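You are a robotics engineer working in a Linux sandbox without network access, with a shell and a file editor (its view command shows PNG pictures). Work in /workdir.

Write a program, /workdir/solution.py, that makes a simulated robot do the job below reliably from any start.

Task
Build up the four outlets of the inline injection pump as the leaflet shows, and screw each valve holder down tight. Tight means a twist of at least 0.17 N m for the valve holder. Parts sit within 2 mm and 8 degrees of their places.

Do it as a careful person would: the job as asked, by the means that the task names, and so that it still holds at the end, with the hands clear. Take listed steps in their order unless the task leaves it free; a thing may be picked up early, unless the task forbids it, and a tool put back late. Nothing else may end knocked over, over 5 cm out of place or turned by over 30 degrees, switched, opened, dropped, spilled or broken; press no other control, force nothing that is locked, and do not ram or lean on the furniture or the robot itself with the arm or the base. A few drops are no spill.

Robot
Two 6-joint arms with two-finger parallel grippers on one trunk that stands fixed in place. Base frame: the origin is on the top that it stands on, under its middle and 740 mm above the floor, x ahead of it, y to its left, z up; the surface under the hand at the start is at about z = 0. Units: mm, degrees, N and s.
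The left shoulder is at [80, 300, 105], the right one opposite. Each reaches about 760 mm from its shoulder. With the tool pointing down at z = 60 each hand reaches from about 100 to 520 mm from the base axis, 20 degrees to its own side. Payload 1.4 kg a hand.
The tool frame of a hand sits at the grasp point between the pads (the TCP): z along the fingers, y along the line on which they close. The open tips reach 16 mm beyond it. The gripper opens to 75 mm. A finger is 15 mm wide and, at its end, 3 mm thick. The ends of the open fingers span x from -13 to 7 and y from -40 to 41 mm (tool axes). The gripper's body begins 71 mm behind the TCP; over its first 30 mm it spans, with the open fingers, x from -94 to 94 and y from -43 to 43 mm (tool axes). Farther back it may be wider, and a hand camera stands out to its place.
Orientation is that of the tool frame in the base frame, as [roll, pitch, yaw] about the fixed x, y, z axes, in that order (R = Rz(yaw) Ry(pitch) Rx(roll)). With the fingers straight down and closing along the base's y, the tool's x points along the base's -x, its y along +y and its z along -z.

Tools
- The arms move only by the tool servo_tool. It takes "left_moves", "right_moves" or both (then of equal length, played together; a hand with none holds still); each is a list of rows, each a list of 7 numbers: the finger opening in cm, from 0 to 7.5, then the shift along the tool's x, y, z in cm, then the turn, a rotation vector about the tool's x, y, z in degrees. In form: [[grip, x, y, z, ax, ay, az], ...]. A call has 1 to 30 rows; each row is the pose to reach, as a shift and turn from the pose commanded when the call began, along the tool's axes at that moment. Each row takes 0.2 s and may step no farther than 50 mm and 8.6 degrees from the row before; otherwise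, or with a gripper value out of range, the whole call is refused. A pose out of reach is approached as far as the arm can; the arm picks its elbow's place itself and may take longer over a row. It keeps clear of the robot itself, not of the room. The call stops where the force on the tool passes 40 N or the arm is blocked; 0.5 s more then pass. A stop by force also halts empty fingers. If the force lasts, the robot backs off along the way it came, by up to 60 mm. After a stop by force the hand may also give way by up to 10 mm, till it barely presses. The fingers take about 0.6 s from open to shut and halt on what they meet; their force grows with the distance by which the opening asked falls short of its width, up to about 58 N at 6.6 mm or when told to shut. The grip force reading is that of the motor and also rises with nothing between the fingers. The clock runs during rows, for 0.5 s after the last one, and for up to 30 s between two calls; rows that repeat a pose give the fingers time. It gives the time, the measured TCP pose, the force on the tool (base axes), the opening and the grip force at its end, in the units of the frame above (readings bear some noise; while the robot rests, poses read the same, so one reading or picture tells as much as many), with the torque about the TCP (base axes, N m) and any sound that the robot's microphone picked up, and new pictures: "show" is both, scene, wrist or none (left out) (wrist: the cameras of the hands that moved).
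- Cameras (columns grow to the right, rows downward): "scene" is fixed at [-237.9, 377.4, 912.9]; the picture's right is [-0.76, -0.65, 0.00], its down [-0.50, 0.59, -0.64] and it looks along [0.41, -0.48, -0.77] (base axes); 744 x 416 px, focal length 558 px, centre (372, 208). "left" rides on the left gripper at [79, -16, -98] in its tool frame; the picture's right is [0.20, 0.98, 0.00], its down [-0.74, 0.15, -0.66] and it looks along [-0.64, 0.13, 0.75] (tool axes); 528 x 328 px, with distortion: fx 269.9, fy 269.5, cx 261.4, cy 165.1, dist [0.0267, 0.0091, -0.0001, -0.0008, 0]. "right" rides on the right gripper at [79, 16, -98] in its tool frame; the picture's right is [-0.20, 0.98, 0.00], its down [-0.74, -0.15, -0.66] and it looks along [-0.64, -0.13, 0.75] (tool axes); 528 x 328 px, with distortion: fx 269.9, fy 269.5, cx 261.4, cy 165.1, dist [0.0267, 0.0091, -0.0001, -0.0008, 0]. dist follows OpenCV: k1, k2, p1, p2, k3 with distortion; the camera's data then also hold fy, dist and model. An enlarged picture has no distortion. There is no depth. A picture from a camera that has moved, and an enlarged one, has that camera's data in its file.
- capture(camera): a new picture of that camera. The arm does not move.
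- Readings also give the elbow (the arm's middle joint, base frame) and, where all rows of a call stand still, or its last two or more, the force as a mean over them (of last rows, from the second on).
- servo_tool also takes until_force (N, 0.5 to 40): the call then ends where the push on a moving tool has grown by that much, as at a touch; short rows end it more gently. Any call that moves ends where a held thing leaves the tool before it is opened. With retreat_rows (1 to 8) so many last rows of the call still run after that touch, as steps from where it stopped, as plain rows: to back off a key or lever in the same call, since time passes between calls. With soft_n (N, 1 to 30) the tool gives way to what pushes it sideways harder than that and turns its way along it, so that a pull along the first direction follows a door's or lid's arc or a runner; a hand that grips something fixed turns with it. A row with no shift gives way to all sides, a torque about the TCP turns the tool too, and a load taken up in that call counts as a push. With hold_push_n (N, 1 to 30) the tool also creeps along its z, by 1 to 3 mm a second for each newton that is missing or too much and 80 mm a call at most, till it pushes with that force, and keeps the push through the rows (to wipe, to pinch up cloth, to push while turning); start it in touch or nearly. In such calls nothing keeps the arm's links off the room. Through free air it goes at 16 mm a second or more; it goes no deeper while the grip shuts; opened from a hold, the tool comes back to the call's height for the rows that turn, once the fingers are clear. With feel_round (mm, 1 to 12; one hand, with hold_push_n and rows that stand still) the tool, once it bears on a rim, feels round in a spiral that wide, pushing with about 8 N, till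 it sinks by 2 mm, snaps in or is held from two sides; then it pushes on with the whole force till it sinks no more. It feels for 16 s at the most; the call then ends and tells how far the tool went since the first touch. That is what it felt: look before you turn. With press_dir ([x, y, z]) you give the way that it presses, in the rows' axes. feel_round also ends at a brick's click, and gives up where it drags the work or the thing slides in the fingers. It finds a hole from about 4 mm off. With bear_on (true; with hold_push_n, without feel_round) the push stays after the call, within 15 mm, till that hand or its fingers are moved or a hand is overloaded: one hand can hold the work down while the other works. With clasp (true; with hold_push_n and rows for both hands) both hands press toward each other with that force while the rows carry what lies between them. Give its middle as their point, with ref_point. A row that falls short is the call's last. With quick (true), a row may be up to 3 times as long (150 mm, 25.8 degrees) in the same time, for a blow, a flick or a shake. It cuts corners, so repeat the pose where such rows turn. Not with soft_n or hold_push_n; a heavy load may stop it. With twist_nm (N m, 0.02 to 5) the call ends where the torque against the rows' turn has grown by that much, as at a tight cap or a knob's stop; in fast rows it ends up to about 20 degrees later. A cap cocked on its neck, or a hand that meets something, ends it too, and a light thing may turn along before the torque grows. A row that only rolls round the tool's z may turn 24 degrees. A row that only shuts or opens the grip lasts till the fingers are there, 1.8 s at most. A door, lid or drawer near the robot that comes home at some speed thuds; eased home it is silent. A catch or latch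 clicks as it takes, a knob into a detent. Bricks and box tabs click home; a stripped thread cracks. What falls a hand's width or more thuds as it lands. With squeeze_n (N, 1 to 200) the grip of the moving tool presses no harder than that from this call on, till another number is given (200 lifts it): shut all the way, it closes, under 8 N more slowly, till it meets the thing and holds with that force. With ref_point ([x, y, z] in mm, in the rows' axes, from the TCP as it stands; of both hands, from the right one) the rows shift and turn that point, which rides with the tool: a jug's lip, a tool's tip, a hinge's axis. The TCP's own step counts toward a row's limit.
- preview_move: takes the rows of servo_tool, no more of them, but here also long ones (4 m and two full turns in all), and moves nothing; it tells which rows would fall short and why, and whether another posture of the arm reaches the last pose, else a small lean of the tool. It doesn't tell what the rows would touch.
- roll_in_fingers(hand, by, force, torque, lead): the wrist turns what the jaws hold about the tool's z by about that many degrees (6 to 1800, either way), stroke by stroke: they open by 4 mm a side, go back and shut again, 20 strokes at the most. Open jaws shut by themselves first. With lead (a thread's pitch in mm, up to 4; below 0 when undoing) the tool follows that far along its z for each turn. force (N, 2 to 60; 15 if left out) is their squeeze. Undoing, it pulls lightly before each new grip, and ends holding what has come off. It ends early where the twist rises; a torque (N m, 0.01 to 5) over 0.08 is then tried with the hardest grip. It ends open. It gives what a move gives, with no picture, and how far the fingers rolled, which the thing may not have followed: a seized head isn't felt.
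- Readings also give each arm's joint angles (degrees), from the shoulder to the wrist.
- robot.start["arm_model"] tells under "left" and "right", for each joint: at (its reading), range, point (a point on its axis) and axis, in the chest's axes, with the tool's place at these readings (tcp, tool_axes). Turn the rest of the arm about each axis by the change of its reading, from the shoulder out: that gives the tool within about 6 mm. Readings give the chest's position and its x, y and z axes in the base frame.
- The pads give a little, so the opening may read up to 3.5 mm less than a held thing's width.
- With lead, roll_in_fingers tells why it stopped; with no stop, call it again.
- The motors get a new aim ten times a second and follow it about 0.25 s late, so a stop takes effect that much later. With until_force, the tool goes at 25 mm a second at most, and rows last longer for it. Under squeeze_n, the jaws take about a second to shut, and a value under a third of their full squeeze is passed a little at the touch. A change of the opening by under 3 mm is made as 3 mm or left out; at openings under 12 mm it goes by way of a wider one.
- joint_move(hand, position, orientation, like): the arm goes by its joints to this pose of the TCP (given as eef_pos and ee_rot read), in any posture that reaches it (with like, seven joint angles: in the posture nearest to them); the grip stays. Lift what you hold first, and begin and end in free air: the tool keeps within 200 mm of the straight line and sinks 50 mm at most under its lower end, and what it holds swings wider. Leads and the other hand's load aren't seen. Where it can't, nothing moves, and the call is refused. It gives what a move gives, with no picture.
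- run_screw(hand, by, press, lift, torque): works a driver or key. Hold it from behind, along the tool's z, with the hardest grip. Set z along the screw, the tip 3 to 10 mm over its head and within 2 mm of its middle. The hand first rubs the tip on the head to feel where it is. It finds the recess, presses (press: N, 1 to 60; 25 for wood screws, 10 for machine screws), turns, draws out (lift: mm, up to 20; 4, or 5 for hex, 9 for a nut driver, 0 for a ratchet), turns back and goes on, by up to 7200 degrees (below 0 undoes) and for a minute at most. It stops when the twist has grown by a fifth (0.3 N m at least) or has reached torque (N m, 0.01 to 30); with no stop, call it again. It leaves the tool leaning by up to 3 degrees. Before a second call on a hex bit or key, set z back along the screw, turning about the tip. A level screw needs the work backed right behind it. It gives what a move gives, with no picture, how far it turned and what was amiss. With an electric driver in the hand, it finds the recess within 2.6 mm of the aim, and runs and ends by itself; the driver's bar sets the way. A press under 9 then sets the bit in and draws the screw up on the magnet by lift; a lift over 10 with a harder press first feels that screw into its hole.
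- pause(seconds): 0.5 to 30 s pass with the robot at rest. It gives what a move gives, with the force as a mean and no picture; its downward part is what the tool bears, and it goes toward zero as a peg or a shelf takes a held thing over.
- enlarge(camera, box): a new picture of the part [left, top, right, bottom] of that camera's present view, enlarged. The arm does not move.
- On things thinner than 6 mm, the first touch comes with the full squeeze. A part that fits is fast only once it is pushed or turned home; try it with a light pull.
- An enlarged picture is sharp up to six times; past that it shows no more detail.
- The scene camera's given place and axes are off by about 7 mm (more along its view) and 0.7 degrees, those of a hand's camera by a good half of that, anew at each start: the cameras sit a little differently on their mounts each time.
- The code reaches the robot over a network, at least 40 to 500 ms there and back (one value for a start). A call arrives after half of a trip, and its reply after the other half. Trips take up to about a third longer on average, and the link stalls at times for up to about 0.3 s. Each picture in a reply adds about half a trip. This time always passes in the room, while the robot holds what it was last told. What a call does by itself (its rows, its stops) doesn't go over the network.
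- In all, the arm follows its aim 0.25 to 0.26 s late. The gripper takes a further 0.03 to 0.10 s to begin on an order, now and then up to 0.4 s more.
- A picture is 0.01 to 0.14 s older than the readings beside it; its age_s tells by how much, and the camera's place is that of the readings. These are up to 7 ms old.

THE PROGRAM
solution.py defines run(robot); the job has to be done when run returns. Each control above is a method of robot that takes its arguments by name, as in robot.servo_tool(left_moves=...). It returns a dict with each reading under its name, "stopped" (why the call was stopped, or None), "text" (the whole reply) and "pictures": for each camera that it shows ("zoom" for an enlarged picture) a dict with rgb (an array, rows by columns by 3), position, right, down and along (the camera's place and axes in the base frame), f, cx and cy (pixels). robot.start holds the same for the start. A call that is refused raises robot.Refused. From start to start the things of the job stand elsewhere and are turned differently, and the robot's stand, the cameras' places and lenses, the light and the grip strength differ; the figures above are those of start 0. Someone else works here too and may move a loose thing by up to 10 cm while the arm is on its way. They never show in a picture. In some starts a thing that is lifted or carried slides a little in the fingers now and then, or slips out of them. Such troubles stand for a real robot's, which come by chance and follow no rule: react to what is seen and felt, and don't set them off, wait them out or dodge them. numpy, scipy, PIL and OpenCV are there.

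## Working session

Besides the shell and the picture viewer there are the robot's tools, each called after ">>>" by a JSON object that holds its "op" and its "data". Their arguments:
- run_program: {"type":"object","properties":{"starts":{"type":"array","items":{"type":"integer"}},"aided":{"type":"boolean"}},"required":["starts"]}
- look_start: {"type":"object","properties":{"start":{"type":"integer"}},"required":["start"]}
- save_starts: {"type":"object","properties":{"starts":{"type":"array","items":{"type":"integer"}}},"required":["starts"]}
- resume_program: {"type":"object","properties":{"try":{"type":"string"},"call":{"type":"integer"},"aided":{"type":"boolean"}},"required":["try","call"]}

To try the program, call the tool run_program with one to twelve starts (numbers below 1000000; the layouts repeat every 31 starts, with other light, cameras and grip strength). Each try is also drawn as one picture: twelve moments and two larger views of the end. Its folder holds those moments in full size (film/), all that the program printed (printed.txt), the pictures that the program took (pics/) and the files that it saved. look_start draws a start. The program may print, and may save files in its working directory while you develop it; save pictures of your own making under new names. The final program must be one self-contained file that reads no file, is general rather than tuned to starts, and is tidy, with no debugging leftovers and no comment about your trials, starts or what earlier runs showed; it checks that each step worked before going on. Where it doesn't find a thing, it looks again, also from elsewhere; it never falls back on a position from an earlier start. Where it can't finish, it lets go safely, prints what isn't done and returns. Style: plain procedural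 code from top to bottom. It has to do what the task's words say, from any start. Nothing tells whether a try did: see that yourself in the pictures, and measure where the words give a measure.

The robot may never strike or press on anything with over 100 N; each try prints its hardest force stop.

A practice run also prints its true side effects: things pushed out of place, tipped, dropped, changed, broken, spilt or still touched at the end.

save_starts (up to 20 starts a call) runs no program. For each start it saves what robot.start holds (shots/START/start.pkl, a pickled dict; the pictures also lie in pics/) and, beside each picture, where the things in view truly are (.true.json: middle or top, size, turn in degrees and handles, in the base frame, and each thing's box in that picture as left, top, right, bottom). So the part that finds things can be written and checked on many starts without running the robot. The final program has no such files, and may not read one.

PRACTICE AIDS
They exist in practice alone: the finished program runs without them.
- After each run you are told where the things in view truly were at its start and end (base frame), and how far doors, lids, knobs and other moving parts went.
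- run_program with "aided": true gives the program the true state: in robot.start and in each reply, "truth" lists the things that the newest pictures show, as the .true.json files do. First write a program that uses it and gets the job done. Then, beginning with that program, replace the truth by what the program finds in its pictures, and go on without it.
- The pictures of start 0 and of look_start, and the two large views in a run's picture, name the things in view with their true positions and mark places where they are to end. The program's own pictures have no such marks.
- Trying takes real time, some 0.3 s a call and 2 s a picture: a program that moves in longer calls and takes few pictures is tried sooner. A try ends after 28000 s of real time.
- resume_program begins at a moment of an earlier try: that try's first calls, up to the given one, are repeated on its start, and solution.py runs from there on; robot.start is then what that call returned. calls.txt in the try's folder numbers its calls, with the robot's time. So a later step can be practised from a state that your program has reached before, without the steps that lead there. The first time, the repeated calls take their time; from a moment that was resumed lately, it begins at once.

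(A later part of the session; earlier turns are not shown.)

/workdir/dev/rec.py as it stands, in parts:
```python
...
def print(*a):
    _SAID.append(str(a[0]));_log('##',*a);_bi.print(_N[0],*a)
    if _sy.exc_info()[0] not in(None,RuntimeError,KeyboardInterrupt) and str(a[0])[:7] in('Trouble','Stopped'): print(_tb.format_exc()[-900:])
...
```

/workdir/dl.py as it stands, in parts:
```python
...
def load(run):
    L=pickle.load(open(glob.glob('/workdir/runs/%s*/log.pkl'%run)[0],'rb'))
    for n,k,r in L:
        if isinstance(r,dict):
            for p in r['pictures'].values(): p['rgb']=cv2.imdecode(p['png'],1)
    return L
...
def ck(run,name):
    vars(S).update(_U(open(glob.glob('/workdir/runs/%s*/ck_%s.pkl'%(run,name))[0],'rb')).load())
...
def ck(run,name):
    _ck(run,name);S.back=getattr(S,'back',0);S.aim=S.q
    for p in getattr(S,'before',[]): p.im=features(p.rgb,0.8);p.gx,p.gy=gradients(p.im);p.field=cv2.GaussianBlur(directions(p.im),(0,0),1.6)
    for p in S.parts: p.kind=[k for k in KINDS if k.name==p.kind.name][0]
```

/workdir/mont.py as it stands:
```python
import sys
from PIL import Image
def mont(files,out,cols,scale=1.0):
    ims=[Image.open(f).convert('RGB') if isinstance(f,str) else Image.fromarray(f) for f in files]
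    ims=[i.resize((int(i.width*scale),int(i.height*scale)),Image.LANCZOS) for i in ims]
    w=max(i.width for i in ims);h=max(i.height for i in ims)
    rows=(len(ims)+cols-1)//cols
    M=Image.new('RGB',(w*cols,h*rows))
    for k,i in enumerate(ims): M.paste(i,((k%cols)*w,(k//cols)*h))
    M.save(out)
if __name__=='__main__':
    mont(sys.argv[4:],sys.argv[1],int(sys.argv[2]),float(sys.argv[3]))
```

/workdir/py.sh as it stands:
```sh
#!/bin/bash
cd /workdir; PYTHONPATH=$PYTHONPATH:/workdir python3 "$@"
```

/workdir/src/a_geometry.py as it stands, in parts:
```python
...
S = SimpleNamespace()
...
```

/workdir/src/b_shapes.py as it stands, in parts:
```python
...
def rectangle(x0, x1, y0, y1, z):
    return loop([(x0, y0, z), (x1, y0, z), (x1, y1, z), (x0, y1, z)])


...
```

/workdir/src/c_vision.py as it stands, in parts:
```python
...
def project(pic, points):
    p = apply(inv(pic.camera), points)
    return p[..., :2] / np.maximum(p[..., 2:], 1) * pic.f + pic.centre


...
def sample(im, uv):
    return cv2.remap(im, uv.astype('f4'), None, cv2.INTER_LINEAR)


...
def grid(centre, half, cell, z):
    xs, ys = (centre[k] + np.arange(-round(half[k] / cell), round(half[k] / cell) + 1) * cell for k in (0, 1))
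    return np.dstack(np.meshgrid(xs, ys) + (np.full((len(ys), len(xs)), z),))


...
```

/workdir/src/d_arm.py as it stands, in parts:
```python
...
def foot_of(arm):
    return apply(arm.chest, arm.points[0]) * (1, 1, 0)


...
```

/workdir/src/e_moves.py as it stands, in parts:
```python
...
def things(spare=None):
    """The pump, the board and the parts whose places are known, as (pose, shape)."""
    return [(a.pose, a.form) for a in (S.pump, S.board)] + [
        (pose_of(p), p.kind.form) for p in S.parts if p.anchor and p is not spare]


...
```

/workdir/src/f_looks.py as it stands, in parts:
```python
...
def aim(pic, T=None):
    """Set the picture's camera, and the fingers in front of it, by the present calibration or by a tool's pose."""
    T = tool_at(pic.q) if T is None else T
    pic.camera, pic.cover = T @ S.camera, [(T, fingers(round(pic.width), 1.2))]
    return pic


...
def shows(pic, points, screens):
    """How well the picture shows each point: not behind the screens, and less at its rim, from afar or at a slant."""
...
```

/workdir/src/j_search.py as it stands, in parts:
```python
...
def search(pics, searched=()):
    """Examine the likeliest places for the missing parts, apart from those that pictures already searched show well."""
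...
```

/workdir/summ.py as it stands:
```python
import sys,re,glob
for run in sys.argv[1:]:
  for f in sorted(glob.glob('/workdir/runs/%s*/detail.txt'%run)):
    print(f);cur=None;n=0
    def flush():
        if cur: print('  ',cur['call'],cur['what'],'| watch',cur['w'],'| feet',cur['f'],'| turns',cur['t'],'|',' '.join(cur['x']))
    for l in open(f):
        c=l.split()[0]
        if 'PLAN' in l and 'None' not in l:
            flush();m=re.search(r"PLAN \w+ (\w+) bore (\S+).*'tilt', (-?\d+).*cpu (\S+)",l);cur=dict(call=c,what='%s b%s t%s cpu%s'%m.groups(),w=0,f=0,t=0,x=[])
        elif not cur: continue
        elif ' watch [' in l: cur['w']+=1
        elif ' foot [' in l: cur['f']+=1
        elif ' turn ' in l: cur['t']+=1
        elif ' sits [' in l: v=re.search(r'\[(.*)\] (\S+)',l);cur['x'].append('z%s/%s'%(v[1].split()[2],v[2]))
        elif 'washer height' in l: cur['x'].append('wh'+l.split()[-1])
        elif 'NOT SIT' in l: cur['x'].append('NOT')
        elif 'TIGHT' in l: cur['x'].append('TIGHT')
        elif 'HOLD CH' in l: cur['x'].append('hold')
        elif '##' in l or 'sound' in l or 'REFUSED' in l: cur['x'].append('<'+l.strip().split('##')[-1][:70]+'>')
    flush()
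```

View /tmp/m1.png

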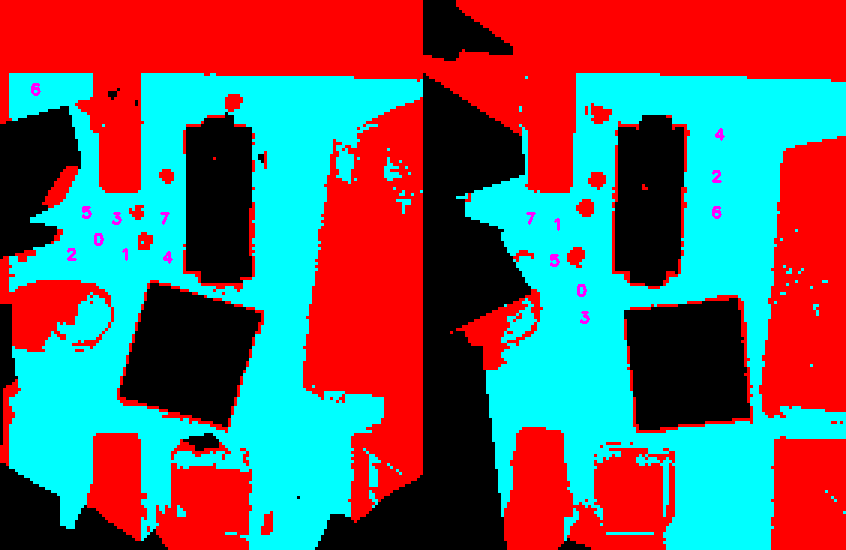

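>>> {"op": "run_program", "data": {"starts": [0,11,8,9,10,12,13,14]}}

```text
start 0: the program ran to its end; ended at 2372 s after 3834 calls; force stops 0; side effects: none; picture: runs/035_start0/film.png
truly, at the start (base frame, mm): pump barrel middle [93.0, 124.0, 36.0], turned -75.0 degrees; delivery valve middle [107.0, 70.0, 23.0], turned -75.0 degrees; copper washer middle [121.0, 20.0, 21.0], turned -75.0 degrees; valve spring middle [134.0, -28.0, 22.0], turned -75.0 degrees; pump barrel middle [136.0, 136.0, 36.0], turned -75.0 degrees; delivery valve middle [151.0, 82.0, 23.0], turned -75.0 degrees; copper washer middle [165.0, 32.0, 21.0], turned -75.0 degrees; valve spring middle [178.0, -16.0, 22.0], turned -75.0 degrees; pump barrel middle [180.0, 148.0, 36.0], turned -75.0 degrees; delivery valve middle [194.0, 94.0, 23.0], turned -75.0 degrees; copper washer middle [208.0, 44.0, 21.0], turned -75.0 degrees; valve spring middle [221.0, -5.0, 22.0], turned -75.0 degrees; pump barrel middle [223.0, 160.0, 36.0], turned -75.0 degrees; delivery valve middle [238.0, 106.0, 23.0], turned -75.0 degrees; copper washer middle [251.0, 55.0, 21.0], turned -75.0 degrees; valve spring middle [264.0, 7.0, 22.0], turned -75.0 degrees
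truly, at the end (base frame, mm): delivery valve middle [225.0, -115.0, 124.0], turned -98.0 degrees; copper washer middle [224.0, -115.0, 118.0], turned -151.0 degrees; valve spring middle [225.0, -116.0, 138.0], turned 179.0 degrees; valve holder middle [225.0, -265.0, 142.0], turned -36.0 degrees; valve holder middle [225.0, -165.0, 142.0], turned -83.0 degrees; valve holder middle [138.0, -226.0, 24.0], turned -91.0 degrees; valve holder middle [225.0, -215.0, 142.0], turned 40.0 degrees; injection pump leaflet middle [487.0, -80.0, 133.0], turned -83.0 degrees; parts board middle [178.0, 67.0, 22.0], turned -75.0 degrees; scrap tray middle [215.0, 280.0, 15.0], turned -90.0 degrees; fuel filter leaflet middle [544.0, 410.0, 133.0], turned -90.0 degrees
1564 Trouble: there is no free way.
1844 Trouble: a valve holder lies where the fingers cannot get at it.
1852 examined [ 123. -223.   25.] ('valve holder', '(123.6 -222.7 -0.3 lean 0 head -2)', None)
2136 Trouble: there is no free way.
2422 Trouble: a valve holder lies where the fingers cannot get at it.
2430 examined [ 124. -223.   23.] ('valve holder', '(124.0 -222.7 0.5 lean 0 head -2)', None)
2712 Trouble: there is no free way.
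2994 Trouble: a valve holder lies where the fingers cannot get at it.
3002 examined [ 124. -223.   24.] ('valve holder', '(124.0 -222.6 0.5 lean 0 head -2)', None)
3276 Trouble: there is no free way.
3550 Trouble: a valve holder lies where the fingers cannot get at it.
3558 examined [ 124. -223.   24.] ('valve holder', '(123.9 -222.6 -0.7 lean 0 head -2)', None)
3834 Trouble: there is no free way.
3834 dev limit
3834 clock 2309.7 pics 433 real s 2862 cpu 517

start 11: the program ran to its end; ended at 3729 s after 6417 calls; force stops 0; side effects: none; picture: runs/035_start11/film.png
truly, at the start (base frame, mm): pump barrel middle [243.0, 167.0, 36.0], turned -98.0 degrees; delivery valve middle [235.0, 112.0, 23.0], turned -98.0 degrees; copper washer middle [227.0, 60.0, 21.0], turned -98.0 degrees; valve spring middle [220.0, 11.0, 22.0], turned -98.0 degrees; pump barrel middle [288.0, 161.0, 36.0], turned -98.0 degrees; delivery valve middle [279.0, 105.0, 23.0], turned -98.0 degrees; copper washer middle [272.0, 54.0, 21.0], turned -98.0 degrees; valve spring middle [265.0, 4.0, 22.0], turned -98.0 degrees; pump barrel middle [332.0, 154.0, 36.0], turned -98.0 degrees; delivery valve middle [324.0, 99.0, 23.0], turned -98.0 degrees; copper washer middle [316.0, 47.0, 21.0], turned -98.0 degrees; valve spring middle [309.0, -2.0, 22.0], turned -98.0 degrees; pump barrel middle [377.0, 148.0, 36.0], turned -98.0 degrees; delivery valve middle [368.0, 92.0, 23.0], turned -98.0 degrees; copper washer middle [361.0, 41.0, 21.0], turned -98.0 degrees; valve spring middle [354.0, -9.0, 22.0], turned -98.0 degrees
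truly, at the end (base frame, mm): pump barrel middle [225.0, -115.0, 89.0], turned -148.0 degrees; delivery valve middle [225.0, -115.0, 124.0], turned 98.0 degrees; copper washer middle [225.0, -115.0, 118.0], turned -170.0 degrees; valve spring middle [224.0, -115.0, 138.0], turned -140.0 degrees; valve holder middle [225.0, -215.0, 142.0], turned -22.0 degrees; valve holder middle [225.0, -265.0, 142.0], turned -44.0 degrees; valve holder middle [139.0, -221.0, 24.0], turned -94.0 degrees; valve holder middle [225.0, -165.0, 142.0], turned -131.0 degrees; parts board middle [298.0, 89.0, 22.0], turned -101.0 degrees; injection pump leaflet middle [531.0, -62.0, 133.0], turned -87.0 degrees; scrap tray middle [215.0, 280.0, 15.0], turned -90.0 degrees; fuel filter leaflet middle [544.0, 410.0, 133.0], turned -90.0 degrees
219 Trouble: a delivery valve is not where it was.
229 examined [228. 123.  23.] ('delivery valve', '(240.3 142.4 10.9 lean 0 head -0)', None)
295 Trouble: there is no free way.
1743 Trouble: there is no free way.
2119 Trouble: there is no free way.
2823 set aside valve holder -36
2840 examined [  65. -135.   23.] ('valve holder', '(66.5 -133.8 0.9 lean 0 head 36)', None)
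3879 Trouble: a valve holder lies where the fingers cannot get at it.
3888 examined [ 121. -206.   23.] ('valve holder', '(120.3 -206.6 0.5 lean 0 head 9)', None)
4519 Trouble: a valve holder lies where the fingers cannot get at it.
4528 examined [ 120. -207.   24.] ('valve holder', '(119.7 -207.1 1.3 lean 0 head 9)', None)
5149 Trouble: a valve holder lies where the fingers cannot get at it.
5158 examined [ 120. -207.   25.] ('valve holder', '(119.2 -206.8 1.5 lean 0 head 9)', None)
5777 Trouble: a valve holder lies where the fingers cannot get at it.
5786 examined [ 119. -207.   25.] ('valve holder', '(120.2 -206.8 0.4 lean 0 head 8)', None)
6417 Trouble: a valve holder lies where the fingers cannot get at it.
6417 dev limit
6417 clock 3539.1 pics 472 real s 4299 cpu 708

start 8: the program ran to its end; ended at 2001 s after 1059 calls; force stops 0; side effects: none; picture: runs/035_start8/film.png
truly, at the start (base frame, mm): pump barrel middle [277.0, -198.0, 36.0], turned -81.0 degrees; delivery valve middle [286.0, -253.0, 23.0], turned -81.0 degrees; copper washer middle [294.0, -305.0, 21.0], turned -81.0 degrees; pump barrel middle [321.0, -191.0, 36.0], turned -81.0 degrees; delivery valve middle [330.0, -246.0, 23.0], turned -81.0 degrees; copper washer middle [339.0, -297.0, 21.0], turned -81.0 degrees; valve spring middle [347.0, -347.0, 22.0], turned -81.0 degrees; pump barrel middle [366.0, -184.0, 36.0], turned -81.0 degrees; delivery valve middle [375.0, -239.0, 23.0], turned -81.0 degrees; copper washer middle [383.0, -290.0, 21.0], turned -81.0 degrees; valve spring middle [391.0, -339.0, 22.0], turned -81.0 degrees; pump barrel middle [410.0, -176.0, 36.0], turned -81.0 degrees; delivery valve middle [419.0, -232.0, 23.0], turned -81.0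 degrees; copper washer middle [427.0, -283.0, 21.0], turned -81.0 degrees; valve spring middle [436.0, -332.0, 22.0], turned -81.0 degrees; valve holder middle [121.0, -490.0, 24.0], turned -88.0 degrees
truly, at the end (base frame, mm): valve holder middle [275.0, -615.0, 142.0], turned 13.0 degrees; valve holder middle [275.0, -565.0, 142.0], turned -43.0 degrees; valve holder middle [275.0, -515.0, 142.0], turned -95.0 degrees; valve holder middle [275.0, -465.0, 142.0], turned 0.0 degrees; filter lid middle [325.0, 190.0, 29.0], turned -90.0 degrees; parts board middle [356.0, -264.0, 22.0], turned -81.0 degrees; yellow filter element middle [225.0, 190.0, 25.0], turned -90.0 degrees; element spring middle [180.0, 125.0, 8.0], turned -90.0 degrees; scrap tray middle [265.0, -70.0, 15.0], turned -90.0 degrees; fuel filter leaflet middle [594.0, 60.0, 133.0], turned -90.0 degrees; nylon sealing washer middle [180.0, 75.0, 4.0], turned -90.0 degrees; injection pump leaflet middle [584.0, -469.0, 133.0], turned -89.0 degrees; wing nut middle [180.0, 10.0, 10.0], turned -90.0 degrees
214 Trouble: a pump barrel has slipped out of the fingers.
223 examined [ 405. -178.   49.] ('pump barrel', '(405.0 -178.5 11.6 lean 0 head -81)', None)
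1059 clock 2000.5 pics 458 real s 2106 cpu 173

start 9: the program ran to its end; ended at 1817 s after 980 calls; force stops 0; side effects: none; picture: runs/035_start9/film.png
truly, at the start (base frame, mm): pump barrel middle [273.0, -188.0, 36.0], turned -89.0 degrees; delivery valve middle [274.0, -244.0, 23.0], turned -89.0 degrees; copper washer middle [275.0, -296.0, 21.0], turned -89.0 degrees; pump barrel middle [318.0, -187.0, 36.0], turned -89.0 degrees; delivery valve middle [319.0, -243.0, 23.0], turned -89.0 degrees; copper washer middle [320.0, -295.0, 21.0], turned -89.0 degrees; pump barrel middle [363.0, -187.0, 36.0], turned -89.0 degrees; delivery valve middle [364.0, -243.0, 23.0], turned -89.0 degrees; copper washer middle [365.0, -295.0, 21.0], turned -89.0 degrees; valve spring middle [366.0, -345.0, 22.0], turned -89.0 degrees; pump barrel middle [408.0, -186.0, 36.0], turned -89.0 degrees; delivery valve middle [409.0, -242.0, 23.0], turned -89.0 degrees; copper washer middle [410.0, -294.0, 21.0], turned -89.0 degrees; valve spring middle [411.0, -344.0, 22.0], turned -89.0 degrees; valve holder middle [139.0, -457.0, 24.0], turned -110.0 degrees; valve holder middle [162.0, -509.0, 24.0], turned -89.0 degrees
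truly, at the end (base frame, mm): valve holder middle [275.0, -615.0, 142.0], turned -155.0 degrees; valve holder middle [275.0, -565.0, 142.0], turned -88.0 degrees; valve holder middle [275.0, -515.0, 142.0], turned -34.0 degrees; valve holder middle [275.0, -465.0, 142.0], turned -27.0 degrees; filter lid middle [325.0, 190.0, 29.0], turned -90.0 degrees; parts board middle [342.0, -265.0, 22.0], turned -89.0 degrees; yellow filter element middle [225.0, 190.0, 25.0], turned -90.0 degrees; scrap tray middle [265.0, -70.0, 15.0], turned -90.0 degrees; element spring middle [180.0, 125.0, 8.0], turned -90.0 degrees; fuel filter leaflet middle [594.0, 60.0, 133.0], turned -90.0 degrees; nylon sealing washer middle [180.0, 75.0, 4.0], turned -90.0 degrees; wing nut middle [180.0, 10.0, 10.0], turned -90.0 degrees; injection pump leaflet middle [569.0, -416.0, 133.0], turned -87.0 degrees
980 clock 1817.2 pics 424 real s 1947 cpu 160

start 10: the program ran to its end; ended at 1997 s after 964 calls; force stops 0; side effects: none; picture: runs/035_start10/film.png
truly, at the start (base frame, mm): pump barrel middle [265.0, -190.0, 36.0], turned -85.0 degrees; delivery valve middle [269.0, -246.0, 23.0], turned -85.0 degrees; copper washer middle [274.0, -297.0, 21.0], turned -85.0 degrees; pump barrel middle [309.0, -186.0, 36.0], turned -85.0 degrees; delivery valve middle [314.0, -242.0, 23.0], turned -85.0 degrees; copper washer middle [319.0, -293.0, 21.0], turned -85.0 degrees; pump barrel middle [354.0, -182.0, 36.0], turned -85.0 degrees; delivery valve middle [359.0, -238.0, 23.0], turned -85.0 degrees; copper washer middle [364.0, -290.0, 21.0], turned -85.0 degrees; valve spring middle [368.0, -339.0, 22.0], turned -85.0 degrees; pump barrel middle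 [399.0, -178.0, 36.0], turned -85.0 degrees; delivery valve middle [404.0, -234.0, 23.0], turned -85.0 degrees; copper washer middle [408.0, -286.0, 21.0], turned -85.0 degrees; valve spring middle [413.0, -336.0, 22.0], turned -85.0 degrees; valve holder middle [106.0, -553.0, 24.0], turned -80.0 degrees; valve holder middle [163.0, -473.0, 24.0], turned -96.0 degrees
truly, at the end (base frame, mm): valve holder middle [275.0, -515.0, 142.0], turned 25.0 degrees; valve holder middle [275.0, -615.0, 142.0], turned -96.0 degrees; valve holder middle [275.0, -565.0, 142.0], turned 13.0 degrees; valve holder middle [275.0, -465.0, 142.0], turned 34.0 degrees; parts board middle [339.0, -262.0, 22.0], turned -85.0 degrees; fuel filter leaflet middle [594.0, 60.0, 133.0], turned -90.0 degrees; scrap tray middle [265.0, -70.0, 15.0], turned -90.0 degrees; nylon sealing washer middle [180.0, 75.0, 4.0], turned -90.0 degrees; injection pump leaflet middle [590.0, -464.0, 133.0], turned -88.0 degrees; wing nut middle [180.0, 10.0, 10.0], turned -90.0 degrees
964 clock 1996.8 pics 418 real s 2168 cpu 155

start 12: the program ran to its end; ended at 1898 s after 1066 calls; force stops 0; side effects: none; picture: runs/035_start12/film.png
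truly, at the start (base frame, mm): pump barrel middle [296.0, -187.0, 36.0], turned -110.0 degrees; delivery valve middle [276.0, -240.0, 23.0], turned -110.0 degrees; copper washer middle [259.0, -289.0, 21.0], turned -110.0 degrees; valve spring middle [242.0, -336.0, 22.0], turned -110.0 degrees; pump barrel middle [338.0, -203.0, 36.0], turned -110.0 degrees; delivery valve middle [319.0, -255.0, 23.0], turned -110.0 degrees; copper washer middle [301.0, -304.0, 21.0], turned -110.0 degrees; pump barrel middle [380.0, -218.0, 36.0], turned -110.0 degrees; delivery valve middle [361.0, -271.0, 23.0], turned -110.0 degrees; copper washer middle [343.0, -320.0, 21.0], turned -110.0 degrees; pump barrel middle [423.0, -234.0, 36.0], turned -110.0 degrees; delivery valve middle [403.0, -286.0, 23.0], turned -110.0 degrees; copper washer middle [386.0, -335.0, 21.0], turned -110.0 degrees; valve spring middle [368.0, -382.0, 22.0], turned -110.0 degrees; valve holder middle [130.0, -522.0, 24.0], turned -60.0 degrees; valve holder middle [174.0, -436.0, 24.0], turned -59.0 degrees
truly, at the end (base frame, mm): valve holder middle [275.0, -565.0, 142.0], turned 22.0 degrees; valve holder middle [275.0, -615.0, 142.0], turned 23.0 degrees; valve holder middle [275.0, -515.0, 142.0], turned -45.0 degrees; valve holder middle [275.0, -465.0, 142.0], turned -45.0 degrees; filter lid middle [325.0, 190.0, 29.0], turned -90.0 degrees; parts board middle [332.0, -284.0, 22.0], turned -110.0 degrees; yellow filter element middle [225.0, 190.0, 25.0], turned -90.0 degrees; element spring middle [180.0, 125.0, 8.0], turned -90.0 degrees; fuel filter leaflet middle [594.0, 60.0, 133.0], turned -90.0 degrees; scrap tray middle [265.0, -70.0, 15.0], turned -90.0 degrees; nylon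 sealing washer middle [180.0, 75.0, 4.0], turned -90.0 degrees; injection pump leaflet middle [589.0, -441.0, 133.0], turned -90.0 degrees; wing nut middle [180.0, 10.0, 10.0], turned -90.0 degrees
1066 clock 1898.2 pics 447 real s 2008 cpu 153

start 13: the program ran to its end; ended at 2262 s after 1010 calls; force stops 0; side effects: none; picture: runs/035_start13/film.png
truly, at the start (base frame, mm): pump barrel middle [252.0, -196.0, 36.0], turned -101.0 degrees; delivery valve middle [242.0, -252.0, 23.0], turned -101.0 degrees; copper washer middle [232.0, -303.0, 21.0], turned -101.0 degrees; valve spring middle [223.0, -352.0, 22.0], turned -101.0 degrees; pump barrel middle [297.0, -205.0, 36.0], turned -101.0 degrees; delivery valve middle [286.0, -260.0, 23.0], turned -101.0 degrees; copper washer middle [277.0, -311.0, 21.0], turned -101.0 degrees; pump barrel middle [341.0, -213.0, 36.0], turned -101.0 degrees; delivery valve middle [331.0, -268.0, 23.0], turned -101.0 degrees; copper washer middle [321.0, -319.0, 21.0], turned -101.0 degrees; pump barrel middle [385.0, -221.0, 36.0], turned -101.0 degrees; delivery valve middle [375.0, -276.0, 23.0], turned -101.0 degrees; copper washer middle [365.0, -328.0, 21.0], turned -101.0 degrees; valve spring middle [356.0, -377.0, 22.0], turned -101.0 degrees; valve holder middle [152.0, -433.0, 24.0], turned -122.0 degrees; valve holder middle [141.0, -506.0, 24.0], turned -66.0 degrees
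truly, at the end (base frame, mm): valve holder middle [275.0, -615.0, 142.0], turned -45.0 degrees; valve holder middle [275.0, -565.0, 142.0], turned -1.0 degrees; valve holder middle [275.0, -515.0, 142.0], turned -65.0 degrees; valve holder middle [275.0, -465.0, 142.0], turned -58.0 degrees; parts board middle [304.0, -286.0, 22.0], turned -101.0 degrees; fuel filter leaflet middle [594.0, 60.0, 133.0], turned -90.0 degrees; scrap tray middle [265.0, -70.0, 15.0], turned -90.0 degrees; nylon sealing washer middle [180.0, 75.0, 4.0], turned -90.0 degrees; injection pump leaflet middle [568.0, -449.0, 133.0], turned -87.0 degrees; wing nut middle [180.0, 10.0, 10.0], turned -90.0 degrees
574 Trouble: a valve spring has slipped out of the fingers.
620 examined [ 435. -410.    8.] ('valve spring', '(427.9 -410.9 5.5 lean 90 head -21)', None)
1010 clock 2262.2 pics 442 real s 2222 cpu 156

start 14: the program ran to its end; ended at 1716 s after 928 calls; force stops 0; side effects: ip washer0 is still touched; picture: runs/035_start14/film.png
truly, at the start (base frame, mm): pump barrel middle [171.0, -203.0, 36.0], turned -98.0 degrees; delivery valve middle [164.0, -258.0, 23.0], turned -98.0 degrees; copper washer middle [157.0, -310.0, 21.0], turned -98.0 degrees; valve spring middle [150.0, -359.0, 22.0], turned -98.0 degrees; pump barrel middle [216.0, -208.0, 36.0], turned -98.0 degrees; delivery valve middle [208.0, -264.0, 23.0], turned -98.0 degrees; copper washer middle [201.0, -316.0, 21.0], turned -98.0 degrees; valve spring middle [195.0, -365.0, 22.0], turned -98.0 degrees; pump barrel middle [260.0, -214.0, 36.0], turned -98.0 degrees; delivery valve middle [253.0, -270.0, 23.0], turned -98.0 degrees; copper washer middle [246.0, -321.0, 21.0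], turned -98.0 degrees; valve spring middle [239.0, -371.0, 22.0], turned -98.0 degrees; pump barrel middle [305.0, -220.0, 36.0], turned -98.0 degrees; delivery valve middle [297.0, -276.0, 23.0], turned -98.0 degrees; valve holder middle [129.0, -492.0, 24.0], turned -113.0 degrees; valve holder middle [180.0, -461.0, 24.0], turned -100.0 degrees
truly, at the end (base frame, mm): delivery valve middle [275.0, -465.0, 124.0], turned -28.0 degrees; copper washer middle [158.0, -308.0, 22.0], turned -108.0 degrees; valve spring middle [151.0, -359.0, 22.0], turned -98.0 degrees; delivery valve middle [275.0, -615.0, 124.0], turned -17.0 degrees; valve spring middle [195.0, -365.0, 22.0], turned -98.0 degrees; delivery valve middle [275.0, -515.0, 124.0], turned -136.0 degrees; valve spring middle [240.0, -371.0, 22.0], turned -98.0 degrees; delivery valve middle [275.0, -565.0, 124.0], turned -100.0 degrees; valve spring middle [285.0, -377.0, 22.0], turned -98.0 degrees; valve holder middle [129.0, -492.0, 24.0], turned -113.0 degrees; valve holder middle [180.0, -461.0, 24.0], turned -100.0 degrees; valve holder middle [160.0, -552.0, 24.0], turned -55.0 degrees; valve holder middle [173.0, -653.0, 24.0], turned -113.0 degrees; parts board middle [228.0, -288.0, 22.0], turned -98.0 degrees; yellow filter element middle [225.0, 190.0, 25.0], turned -90.0 degrees; scrap tray middle [265.0, -70.0, 15.0], turned -90.0 degrees
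165 Trouble: a pump barrel has slipped out of the fingers.
174 examined [ 244. -211.   49.] ('pump barrel', '(243.8 -212.3 13.1 lean 0 head -97)', None)
266 Trouble: a delivery valve has slipped out of the fingers.
309 examined [  85. -615.    8.] ('delivery valve', '(82.1 -604.5 11.6 lean 109 head -92)', None)
327 Trouble: a delivery valve has slipped out of the fingers.
370 examined [ 160. -295.   20.] ('delivery valve', '(159.8 -296.4 11.8 lean 0 head -0)', None)
414 Trouble: a delivery valve is not where it was.
423 examined [ 242. -272.   23.] None
465 examined [ 185. -255.   20.] ('delivery valve', '(183.4 -251.9 12.1 lean 0 head 0)', None)
479 Trouble: a delivery valve has slipped out of the fingers.
521 examined [ 200. -260.   20.] ('delivery valve', '(205.1 -260.6 12.5 lean 0 head 0)', None)
596 set aside delivery valve 85
610 examined [  50. -540.    8.] ('delivery valve', '(51.5 -526.9 11.8 lean 109 head -91)', None)
642 set aside delivery valve 85
656 examined [  50. -540.    8.] ('delivery valve', '(49.7 -528.4 12.2 lean 109 head -91)', None)
684 set aside delivery valve 85
687 Trouble: a delivery valve has slipped out of the fingers.
695 examined [  49. -531.    5.] ('delivery valve', '(41.1 -524.9 11.9 lean 109 head -75)', None)
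718 set aside delivery valve 72
733 examined [  50. -540.   15.] ('delivery valve', '(47.1 -536.7 -0.2 lean 0 head 0)', None)
898 Trouble: a copper washer lies where the fingers cannot get at it.
906 examined [ 140. -307.   21.] ('copper washer', '(139.9 -306.7 20.5 lean 0 head -0)', None)
906 Trouble: a copper washer lies where the fingers cannot get at it.
915 examined [ 140. -307.   22.] ('copper washer', '(139.9 -306.7 20.7 lean 0 head -97)', None)
928 Trouble: the fingers did not close on a copper washer.
928 dev limit
928 clock 1716.1 pics 415 real s 1602 cpu 224
```

```bash
cd /workdir; python3 summ.py 035 | tail -5; grep -n "PLAN valve holder\|##\|survey" runs/035_start0/detail.txt | head -30; grep "PLAN valve holder\|##\|survey" runs/035_start11/detail.txt | head -30; tail -60 runs/035_start14/detail.txt | cut -c1-200; grep survey runs/035*/detail.txt
```

```text
   557 spring b0 t4 cpu0.9 | watch 4 | feet 2 | turns 0 | z1.2/0.65 z0.4/0.75
   602 holder b3 t20 cpu3.4 | watch 3 | feet 4 | turns 16 | TIGHT z0.5/0.74
   698 holder b2 t16 cpu1.9 | watch 3 | feet 4 | turns 14 | TIGHT z0.6/0.75
   790 holder b1 t12 cpu1.7 | watch 3 | feet 4 | turns 16 | TIGHT z-0.8/0.67
   882 holder b0 t12 cpu2.1 | watch 3 | feet 6 | turns 16 | TIGHT < clock 1817.2 pics 424 real s 1947 cpu 160>
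27:  69 survey [-0.4 -0.6  0.2  2.5 -1.5  2.1  0.   0.1  0.2  0.5  0.8  0.  -0.5 -0.2  0.  -0.2 -0.4  0.1 -0.9 -0.4 -0.3] (211.7 -186.6 125.7 lean 0 head -90) (163.5 70.6 0.1 lean 0 head -75) cpu 57
240: 676 PLAN valve holder bore 3 (122.3 -222.9 1.1 lean 0 head -2) None cpu 13.6
241: 765 PLAN valve holder bore 3 (71.6 -162.7 -0.2 lean 1 head 29) ('tilt', 12, 'yaw', 0, 22) cpu 6.8
277: 970 PLAN valve holder bore 2 (122.4 -223.0 1.1 lean 0 head -2) None cpu 16.2
278: 985 PLAN valve holder bore 2 (231.8 -349.2 0.8 lean 0 head 25) ('tilt', 16, 'yaw', -120, 22) cpu 4.9
313:1191 PLAN valve holder bore 1 (122.6 -223.0 1.1 lean 0 head -2) None cpu 15.9
314:1202 PLAN valve holder bore 1 (86.8 -113.8 1.2 lean 1 head 32) ('tilt', 12, 'yaw', 0, 22) cpu 2.3
343:1425 PLAN valve holder bore 0 (122.9 -222.9 1.1 lean 0 head -2) None cpu 13.9
344:1564 PLAN valve holder bore - (122.9 -222.9 1.1 lean 0 head -2) ('tilt', -48, 'yaw', 90, 12) cpu 13.8
345:1564 ## Trouble: there is no free way.
351:1706 PLAN valve holder bore 0 (122.9 -222.9 1.1 lean 0 head -2) None cpu 13.8
352:1844 PLAN valve holder bore - (122.9 -222.9 1.1 lean 0 head -2) None cpu 14.4
353:1844 ## Trouble: a valve holder lies where the fingers cannot get at it.
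359:1852 ## examined [ 123. -223.   25.] ('valve holder', '(123.6 -222.7 -0.3 lean 0 head -2)', None)
363:1996 PLAN valve holder bore 0 (123.6 -222.7 -0.3 lean 0 head -2) None cpu 16.5
364:2136 PLAN valve holder bore - (123.6 -222.7 -0.3 lean 0 head -2) ('tilt', -48, 'yaw', 90, 12) cpu 16.7
365:2136 ## Trouble: there is no free way.
371:2281 PLAN valve holder bore 0 (123.6 -222.7 -0.3 lean 0 head -2) None cpu 16.1
372:2422 PLAN valve holder bore - (123.6 -222.7 -0.3 lean 0 head -2) None cpu 14.1
373:2422 ## Trouble: a valve holder lies where the fingers cannot get at it.
379:2430 ## examined [ 124. -223.   23.] ('valve holder', '(124.0 -222.7 0.5 lean 0 head -2)', None)
383:2573 PLAN valve holder bore 0 (124.0 -222.7 0.5 lean 0 head -2) None cpu 14.0
384:2712 PLAN valve holder bore - (124.0 -222.7 0.5 lean 0 head -2) ('tilt', -48, 'yaw', 90, 12) cpu 16.2
385:2712 ## Trouble: there is no free way.
391:2855 PLAN valve holder bore 0 (124.0 -222.7 0.5 lean 0 head -2) None cpu 15.9
392:2994 PLAN valve holder bore - (124.0 -222.7 0.5 lean 0 head -2) None cpu 15.9
393:2994 ## Trouble: a valve holder lies where the fingers cannot get at it.
399:3002 ## examined [ 124. -223.   24.] ('valve holder', '(124.0 -222.6 0.5 lean 0 head -2)', None)
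403:3141 PLAN valve holder bore 0 (124.0 -222.6 0.5 lean 0 head -2) None cpu 15.9
404:3276 PLAN valve holder bore - (124.0 -222.6 0.5 lean 0 head -2) ('tilt', -48, 'yaw', 90, 12) cpu 15.8
  70 survey [ 2.  -0.8  0.4 -1.2  0.8 -2.2 -0.   0.1  0.1  0.3  1.   0.  -0.5 -0.1 -0.2  0.1 -0.1 -0.  -1.  -0.6 -0.2] (225.6 -184.8 126.1 lean 0 head -88) (289.9 87.7 -0.4 lean 0 head -97) cpu 55
 219 ## Trouble: a delivery valve is not where it was.
 229 ## examined [228. 123.  23.] ('delivery valve', '(240.3 142.4 10.9 lean 0 head -0)', None)
 295 ## Trouble: there is no free way.
 690 PLAN valve holder bore 3 (143.7 -312.9 0.5 lean 1 head 44) None cpu 4.2
 842 PLAN valve holder bore 3 (122.0 -206.5 -0.6 lean 0 head 7) None cpu 14.6
1009 PLAN valve holder bore 3 (92.4 -164.5 -0.3 lean 0 head 23) ('tilt', 16, 'yaw', 0, 22) cpu 15.5
1121 PLAN valve holder bore 2 (143.7 -312.7 0.5 lean 1 head 44) None cpu 4.2
1272 PLAN valve holder bore 2 (121.3 -206.3 -0.6 lean 0 head 8) None cpu 13.3
1281 PLAN valve holder bore 2 (60.5 -89.5 1.2 lean 0 head 43) ('tilt', 16, 'yaw', 0, 22) cpu 1.8
1395 PLAN valve holder bore 1 (143.7 -312.6 0.5 lean 1 head 44) None cpu 4.0
1709 PLAN valve holder bore 1 (121.2 -206.3 -0.5 lean 0 head 8) None cpu 27.5
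1742 PLAN valve holder bore - (143.7 -312.6 0.5 lean 1 head 44) ('tilt', -16, 'yaw', -90, 12) cpu 8.5
1743 ## Trouble: there is no free way.
1769 PLAN valve holder bore 1 (143.7 -312.6 0.5 lean 1 head 44) None cpu 3.6
2083 PLAN valve holder bore 1 (121.2 -206.3 -0.5 lean 0 head 8) None cpu 23.4
2118 PLAN valve holder bore - (143.7 -312.6 0.5 lean 1 head 44) ('tilt', -30, 'yaw', -100, 12) cpu 7.7
2119 ## Trouble: there is no free way.
2437 PLAN valve holder bore 1 (121.2 -206.3 -0.5 lean 0 head 8) None cpu 26.6
2459 PLAN valve holder bore 1 (143.7 -312.6 0.5 lean 1 head 44) None cpu 3.8
2773 PLAN valve holder bore - (121.2 -206.3 -0.5 lean 0 head 8) None cpu 26.7
2812 PLAN valve holder bore - (143.7 -312.6 0.5 lean 1 head 44) ('tilt', -36, 'yaw', -80, 12) cpu 8.5
2823 ## set aside valve holder -36
2840 ## examined [  65. -135.   23.] ('valve holder', '(66.5 -133.8 0.9 lean 0 head 36)', None)
3143 PLAN valve holder bore 1 (121.2 -206.3 -0.5 lean 0 head 8) None cpu 25.8
3157 PLAN valve holder bore 1 (66.5 -133.8 0.9 lean 0 head 36) ('tilt', 16, 'yaw', 0, 22) cpu 2.5
3565 PLAN valve holder bore 0 (120.9 -206.3 -0.6 lean 0 head 8) None cpu 26.7
3879 PLAN valve holder bore - (120.9 -206.3 -0.6 lean 0 head 8) None cpu 26.7
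3879 ## Trouble: a valve holder lies where the fingers cannot get at it.
3888 ## examined [ 121. -206.   23.] ('valve holder', '(120.3 -206.6 0.5 lean 0 head 9)', None)
 828     watch [ 0.   0.  -0.  -0.  -0.   0.2] 0.89 216 err [-0.2  0.  -0.   0.1  0.  -0.2]
 830     watch [-0.1  0.  -0.  -0.  -0.   0.1] 0.86 154 err [-0.2  0.  -0.1  0.   0.   0.1]
 831   taken [-0.2 -0.  -0.1  0.  -0.   0.1] 20.9
 834     HOLD CHANGED [ 0.5 -0.1 -0.9  0.   0.3 -0. ] [ 0.5 -0.1 -0.9  0.   0.3 -0. ] 0.92
 837     foot [ 0.   0.1 12.7] held [ 0.4 -0.1 -0.6  0.1 -0.5 -0. ] 0.93 [-1.5, 0.6, -0.5] 20.9
 839     foot [-0.1 -0.   6.6] held [ 0.3 -0.  -0.5 -0.  -1.3  0. ] 0.93 [1.2, -0.3, 0.4] 20.9
 842     foot [0.7 0.3 8.1] held [ 0.4 -0.  -0.6  0.  -1.  -0. ] 0.93 [-0.4, 0.8, -1.0] 20.9
 844     foot [-0.2 -0.5  0.4] held [ 0.1 -0.1 -0.4  0.2 -3.   0. ] 0.94 [1.5, -1.1, 0.3] 20.9
 847 ck
 851     washer height 0.0
 851   SITS copper washer 2 clock 1572.7
 851 ck
 851 PLAN copper washer bore 1 (140.4 -306.6 20.3 lean 0 head -97) None cpu 4.3
 853 PLAN copper washer bore 1 (274.3 -323.5 20.3 lean 0 head -97) ('tilt', 0, 'yaw', 160, 22) cpu 0.4
 857     watch [ 0.1  0.1 -0.   0.   0.1 -0. ] 0.88 216 err [ -0.5  -0.3 -52.2   0.2  -0.    0.2]
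 861     watch [ 0.1  0.  -0.  -0.   0.   0. ] 0.88 216 err [-0.2  0.4  0.6 -0.2  0.   0.2]
 864     watch [ 0.  0. -0. -0.  0. -0.] 0.89 216 err [ 0.2 -0.5  0.8 -0.1 -0.1  0.2]
 867     watch [ 0.  0. -0. -0. -0. -0.] 0.89 216 err [ 0.6  0.4  0.1  0.1 -0.   0.1]
 869     watch [ 0.2 -0.1 -0.  -0.  -0.   0. ] 0.85 154 err [ 0.6  0.3  0.1 -0.   0.   0.2]
 870   taken [ 0.6 -0.1  0.1 -0.1 -0.   0.2] 20.9
 877     HOLD CHANGED [ 0.5 -0.1 -0.9  0.1  0.1 -0. ] [ 0.5 -0.1 -0.9  0.1  0.1 -0. ] 0.92
 877     foot [ 0.1  1.4 12.1] held [ 0.5 -0.1 -0.9  0.1  0.1 -0. ] 0.92 [-0.5, -0.1, 0.1] 20.9
 880     foot [-0.1 -0.8 11.4] held [ 0.3 -0.1 -0.6 -0.  -1.   0. ] 0.93 [-0.4, 1.2, 0.1] 20.9
 882     foot [ 0.2 -0.3  6.8] held [ 0.3 -0.1 -0.5  0.  -1.   0. ] 0.93 [0.3, -0.8, 0.3] 20.9
 886     foot [-0.7  0.8  6.7] held [ 0.3 -0.1 -0.5 -0.1 -0.8  0. ] 0.92 [-0.4, 0.5, 0.0] 20.9
 889     foot [-0.1  0.7  7.5] held [ 0.2 -0.1 -0.4  0.  -0.6  0. ] 0.93 [-0.5, 0.2, -0.6] 20.9
 891     foot [-0.4  0.1  1.3] held [ 0.3 -0.1 -0.4  0.  -1.1  0. ] 0.92 [1.5, -1.1, 0.5] 20.9
 894 ck
 898     washer height 0.0
 898   SITS copper washer 1 clock 1637.3
 898 ck
 898 PLAN copper washer bore 0 (140.3 -306.6 20.3 lean 0 head -97) None cpu 4.3
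 898 PLAN copper washer bore - (140.3 -306.6 20.3 lean 0 head -97) None cpu 4.3
 898 ## Trouble: a copper washer lies where the fingers cannot get at it.
 898 ck
 898 RECOVER [ 229. -518.  143.]
 899 ck
 899   examine [ 140. -307.   21.]
 906     identify copper washer (139.9 -306.7 20.5 lean 0 head -0) 0.82 cpu 1.1
 906 ## examined [ 140. -307.   21.] ('copper washer', '(139.9 -306.7 20.5 lean 0 head -0)', None)
 906 ck
 906 PLAN copper washer bore 0 (139.9 -306.7 20.5 lean 0 head -0) None cpu 4.4
 906 PLAN copper washer bore - (139.9 -306.7 20.5 lean 0 head -0) None cpu 4.4
 906 ## Trouble: a copper washer lies where the fingers cannot get at it.
 906 ck
 906 RECOVER [ 191. -373.  147.]
 907 ck
 907   examine [ 140. -307.   22.]
 915     identify copper washer (139.9 -306.7 20.7 lean 0 head -97) 0.82 cpu 1.0
 915 ## examined [ 140. -307.   22.] ('copper washer', '(139.9 -306.7 20.7 lean 0 head -97)', None)
 915 ck
 916 PLAN copper washer bore 0 (139.9 -306.7 20.7 lean 0 head -97) ('tilt', -12, 'yaw', 50, 22) cpu 4.8
 920     watch [ 0.1  0.  -0.   0.1  0.1 -2.3] 0.89 222 err [  9.8   0.8 -46.9   0.   -0.2  -0.1]
 924     watch [ 0.1 -0.  -0.   0.1  0.1  1.5] 0.88 218 err [-0.2  0.5  0.7  0.3  0.2  0.2]
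 927     watch [ 0.1  0.1 -0.   0.   0.   8.8] 0.83 214 err [-0.3 -0.2  0.3  0.   0.   0.2]
 928 ## Trouble: the fingers did not close on a copper washer.
 928 ck
 928 RECOVER [ 138. -307.   21.]
 928 ## dev limit
 928 ## clock 1716.1 pics 415 real s 1602 cpu 224
runs/035_start0/detail.txt:  69 survey [-0.4 -0.6  0.2  2.5 -1.5  2.1  0.   0.1  0.2  0.5  0.8  0.  -0.5 -0.2  0.  -0.2 -0.4  0.1 -0.9 -0.4 -0.3] (211.7 -186.6 125.7 lean 0 head -90) (163.5 70.6 0.1 lean 0 head -75) cpu 57
runs/035_start10/detail.txt:  74 survey [ 0.   0.2 -1.1 -1.1  0.5  1.5 -0.   0.1  0.2  0.   0.8  0.  -0.6  0.1 -0.7 -0.   0.6 -0.  -0.   0.3 -0.9] (277.3 -542.2 125.6 lean 0 head -90) (341.9 -262.3 -0.1 lean 0 head -85) cpu 51
runs/035_start11/detail.txt:  70 survey [ 2.  -0.8  0.4 -1.2  0.8 -2.2 -0.   0.1  0.1  0.3  1.   0.  -0.5 -0.1 -0.2  0.1 -0.1 -0.  -1.  -0.6 -0.2] (225.6 -184.8 126.1 lean 0 head -88) (289.9 87.7 -0.4 lean 0 head -97) cpu 55
runs/035_start12/detail.txt:  72 survey [-0.7  0.2 -0.5  0.9  0.3  1.5 -0.   0.   0.1  0.4  0.4  0.  -0.7  0.1 -0.3  0.1 -0.2  0.  -0.5  0.3 -0.6] (268.2 -543.7 125.6 lean 0 head -91) (329.6 -287.3 0.0 lean 0 head -111) cpu 50
runs/035_start13/detail.txt:  72 survey [-2.1  0.3  1.2  2.6 -1.5  5.  -0.   0.  -0.1  0.5  0.9  0.  -0.9  0.1 -0.2 -0.1  0.   0.1 -1.  -0.  -0.9] (252.8 -541.4 125.5 lean 0 head -92) (289.4 -288.3 0.1 lean 0 head -103) cpu 51
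runs/035_start14/detail.txt:  68 survey [ 0.3 -0.2  0.5  3.3  0.5  2.7 -0.   0.1  0.   0.5  0.4  0.  -1.  -0.1  0.3  0.3  0.   0.1 -1.   0.  -0.5] (259.8 -537.8 125.5 lean 0 head -90) (210.9 -286.1 0.3 lean 0 head -97) cpu 50
runs/035_start8/detail.txt:  73 survey [ 0.6  0.   0.   0.8  2.6  0.7 -0.   0.   0.   0.3  0.5  0.  -0.7 -0.1 -0.6 -0.1  0.3  0.1 -0.3  0.2 -0.5] (270.4 -543.9 125.9 lean 0 head -90) (351.3 -267.7 -0.3 lean 0 head -81) cpu 51
runs/035_start9/detail.txt:  70 survey [-13.8  -0.3   0.1  -1.7  -1.2   1.1   0.    0.1   0.1   0.3   0.2   0.   -0.5   0.1  -0.9  -0.1   0.1  -0.   -0.1  -0.1  -0.7] (217.5 -582.7 125.8 lean 0 head -104) (346.7 -330.6 -0.3 lean 0 head -103) cpu 48
```

```bash
cd /workdir && cat > /tmp/a.py <<'EOF'
from dl import *
import re,collections
for run,a,b in (('035_start0',1200,1570),('035_start11',3240,3880),('035_start14',733,930)):
    L=pickle.load(open('runs/%s/log.pkl'%run,'rb'));C=collections.Counter();print(run)
    for i in range(a,min(b,len(L))):
        n,k,r=L[i]
        if n=='preview_move':
            m=re.search(r'short: row ([\d, ]+) \(row \d+: ([^;]*); short by ([\d.]+) mm and ([\d.]+)',r['text'])
            N=len(k['right_moves'])
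            if m:
                rows=[int(x) for x in m.group(1).split(',')];C[(m.group(2)[:30],'last' if N in rows else 'mid',N-rows[0])]+=1
            else: C[r['text'][:60]]+=1
    for c in sorted(C.items(),key=lambda c:-c[1])[:14]: print(c)
    if run=='035_start0': print(L[1564][2]['text'],L[1563][2]['text'])
EOF
./py.sh /tmp/a.py
```

```text
035_start0
(("the arm would meet the robot's", 'last', 0), 235)
(("the arm would meet the robot's", 'last', 1), 44)
('every row is in reach', 7)
right hand would fall short: row 12 (row 12: the arm would meet the robot's body; short by 35.0 mm and 19.0 degrees; no clear posture reaches the last pose from here) right hand would fall short: row 13, 14 (row 13: the arm would meet the robot's body; short by 8.0 mm and 3.0 degrees; no clear posture reaches the last pose from here)
035_start11
(("the arm would meet the robot's", 'last', 0), 344)
(("the arm would meet the robot's", 'last', 1), 278)
(('joint 4 at its end (1 is at th', 'last', 5), 4)
(('joint 4 at its end (1 is at th', 'last', 6), 2)
('every row is in reach', 1)
035_start14
('every row is in reach', 31)
```

```bash
cd /workdir && cat > /tmp/a.py <<'EOF'
from dl import *
import os
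ims=[]
for run in ('035_start0','035_start11','035_start14'):
    cks=sorted(int(os.path.basename(f)[3:-4]) for f in glob.glob('runs/%s/ck_[0-9]*.pkl'%run))
    ck(run,cks[0]);S.fix=np.eye(4)
    F=foot_of(S.arm)
    G=grid(F+(20,0,0),(130,170),0.8,6)
    sc=[shows(aim(p),F+np.array([(40,-100,6),(40,100,6),(45,0,6),(-40,100,6.)]),things()).sum() for p in S.before]
    for n in np.argsort(sc)[::-1][:2]:
        p=S.before[n];im=sample(p.rgb,project(p,G)).copy()
        px=lambda x,y:tuple(((np.array([x,y])-G[0,0,:2])/0.8).astype(int))
        cv2.rectangle(im,px(F[0]-40,F[1]-100),px(F[0]+40,F[1]+100),(255,0,255),1);cv2.circle(im,px(*F[:2]),int(42/.8),(255,0,255),1)
        cv2.putText(im,run,(2,14),0,.5,(255,0,255),2);ims.append(im)
mont(ims,'/tmp/m1.png',3,1)
EOF
./py.sh /tmp/a.py
```

```text
(no output)
```

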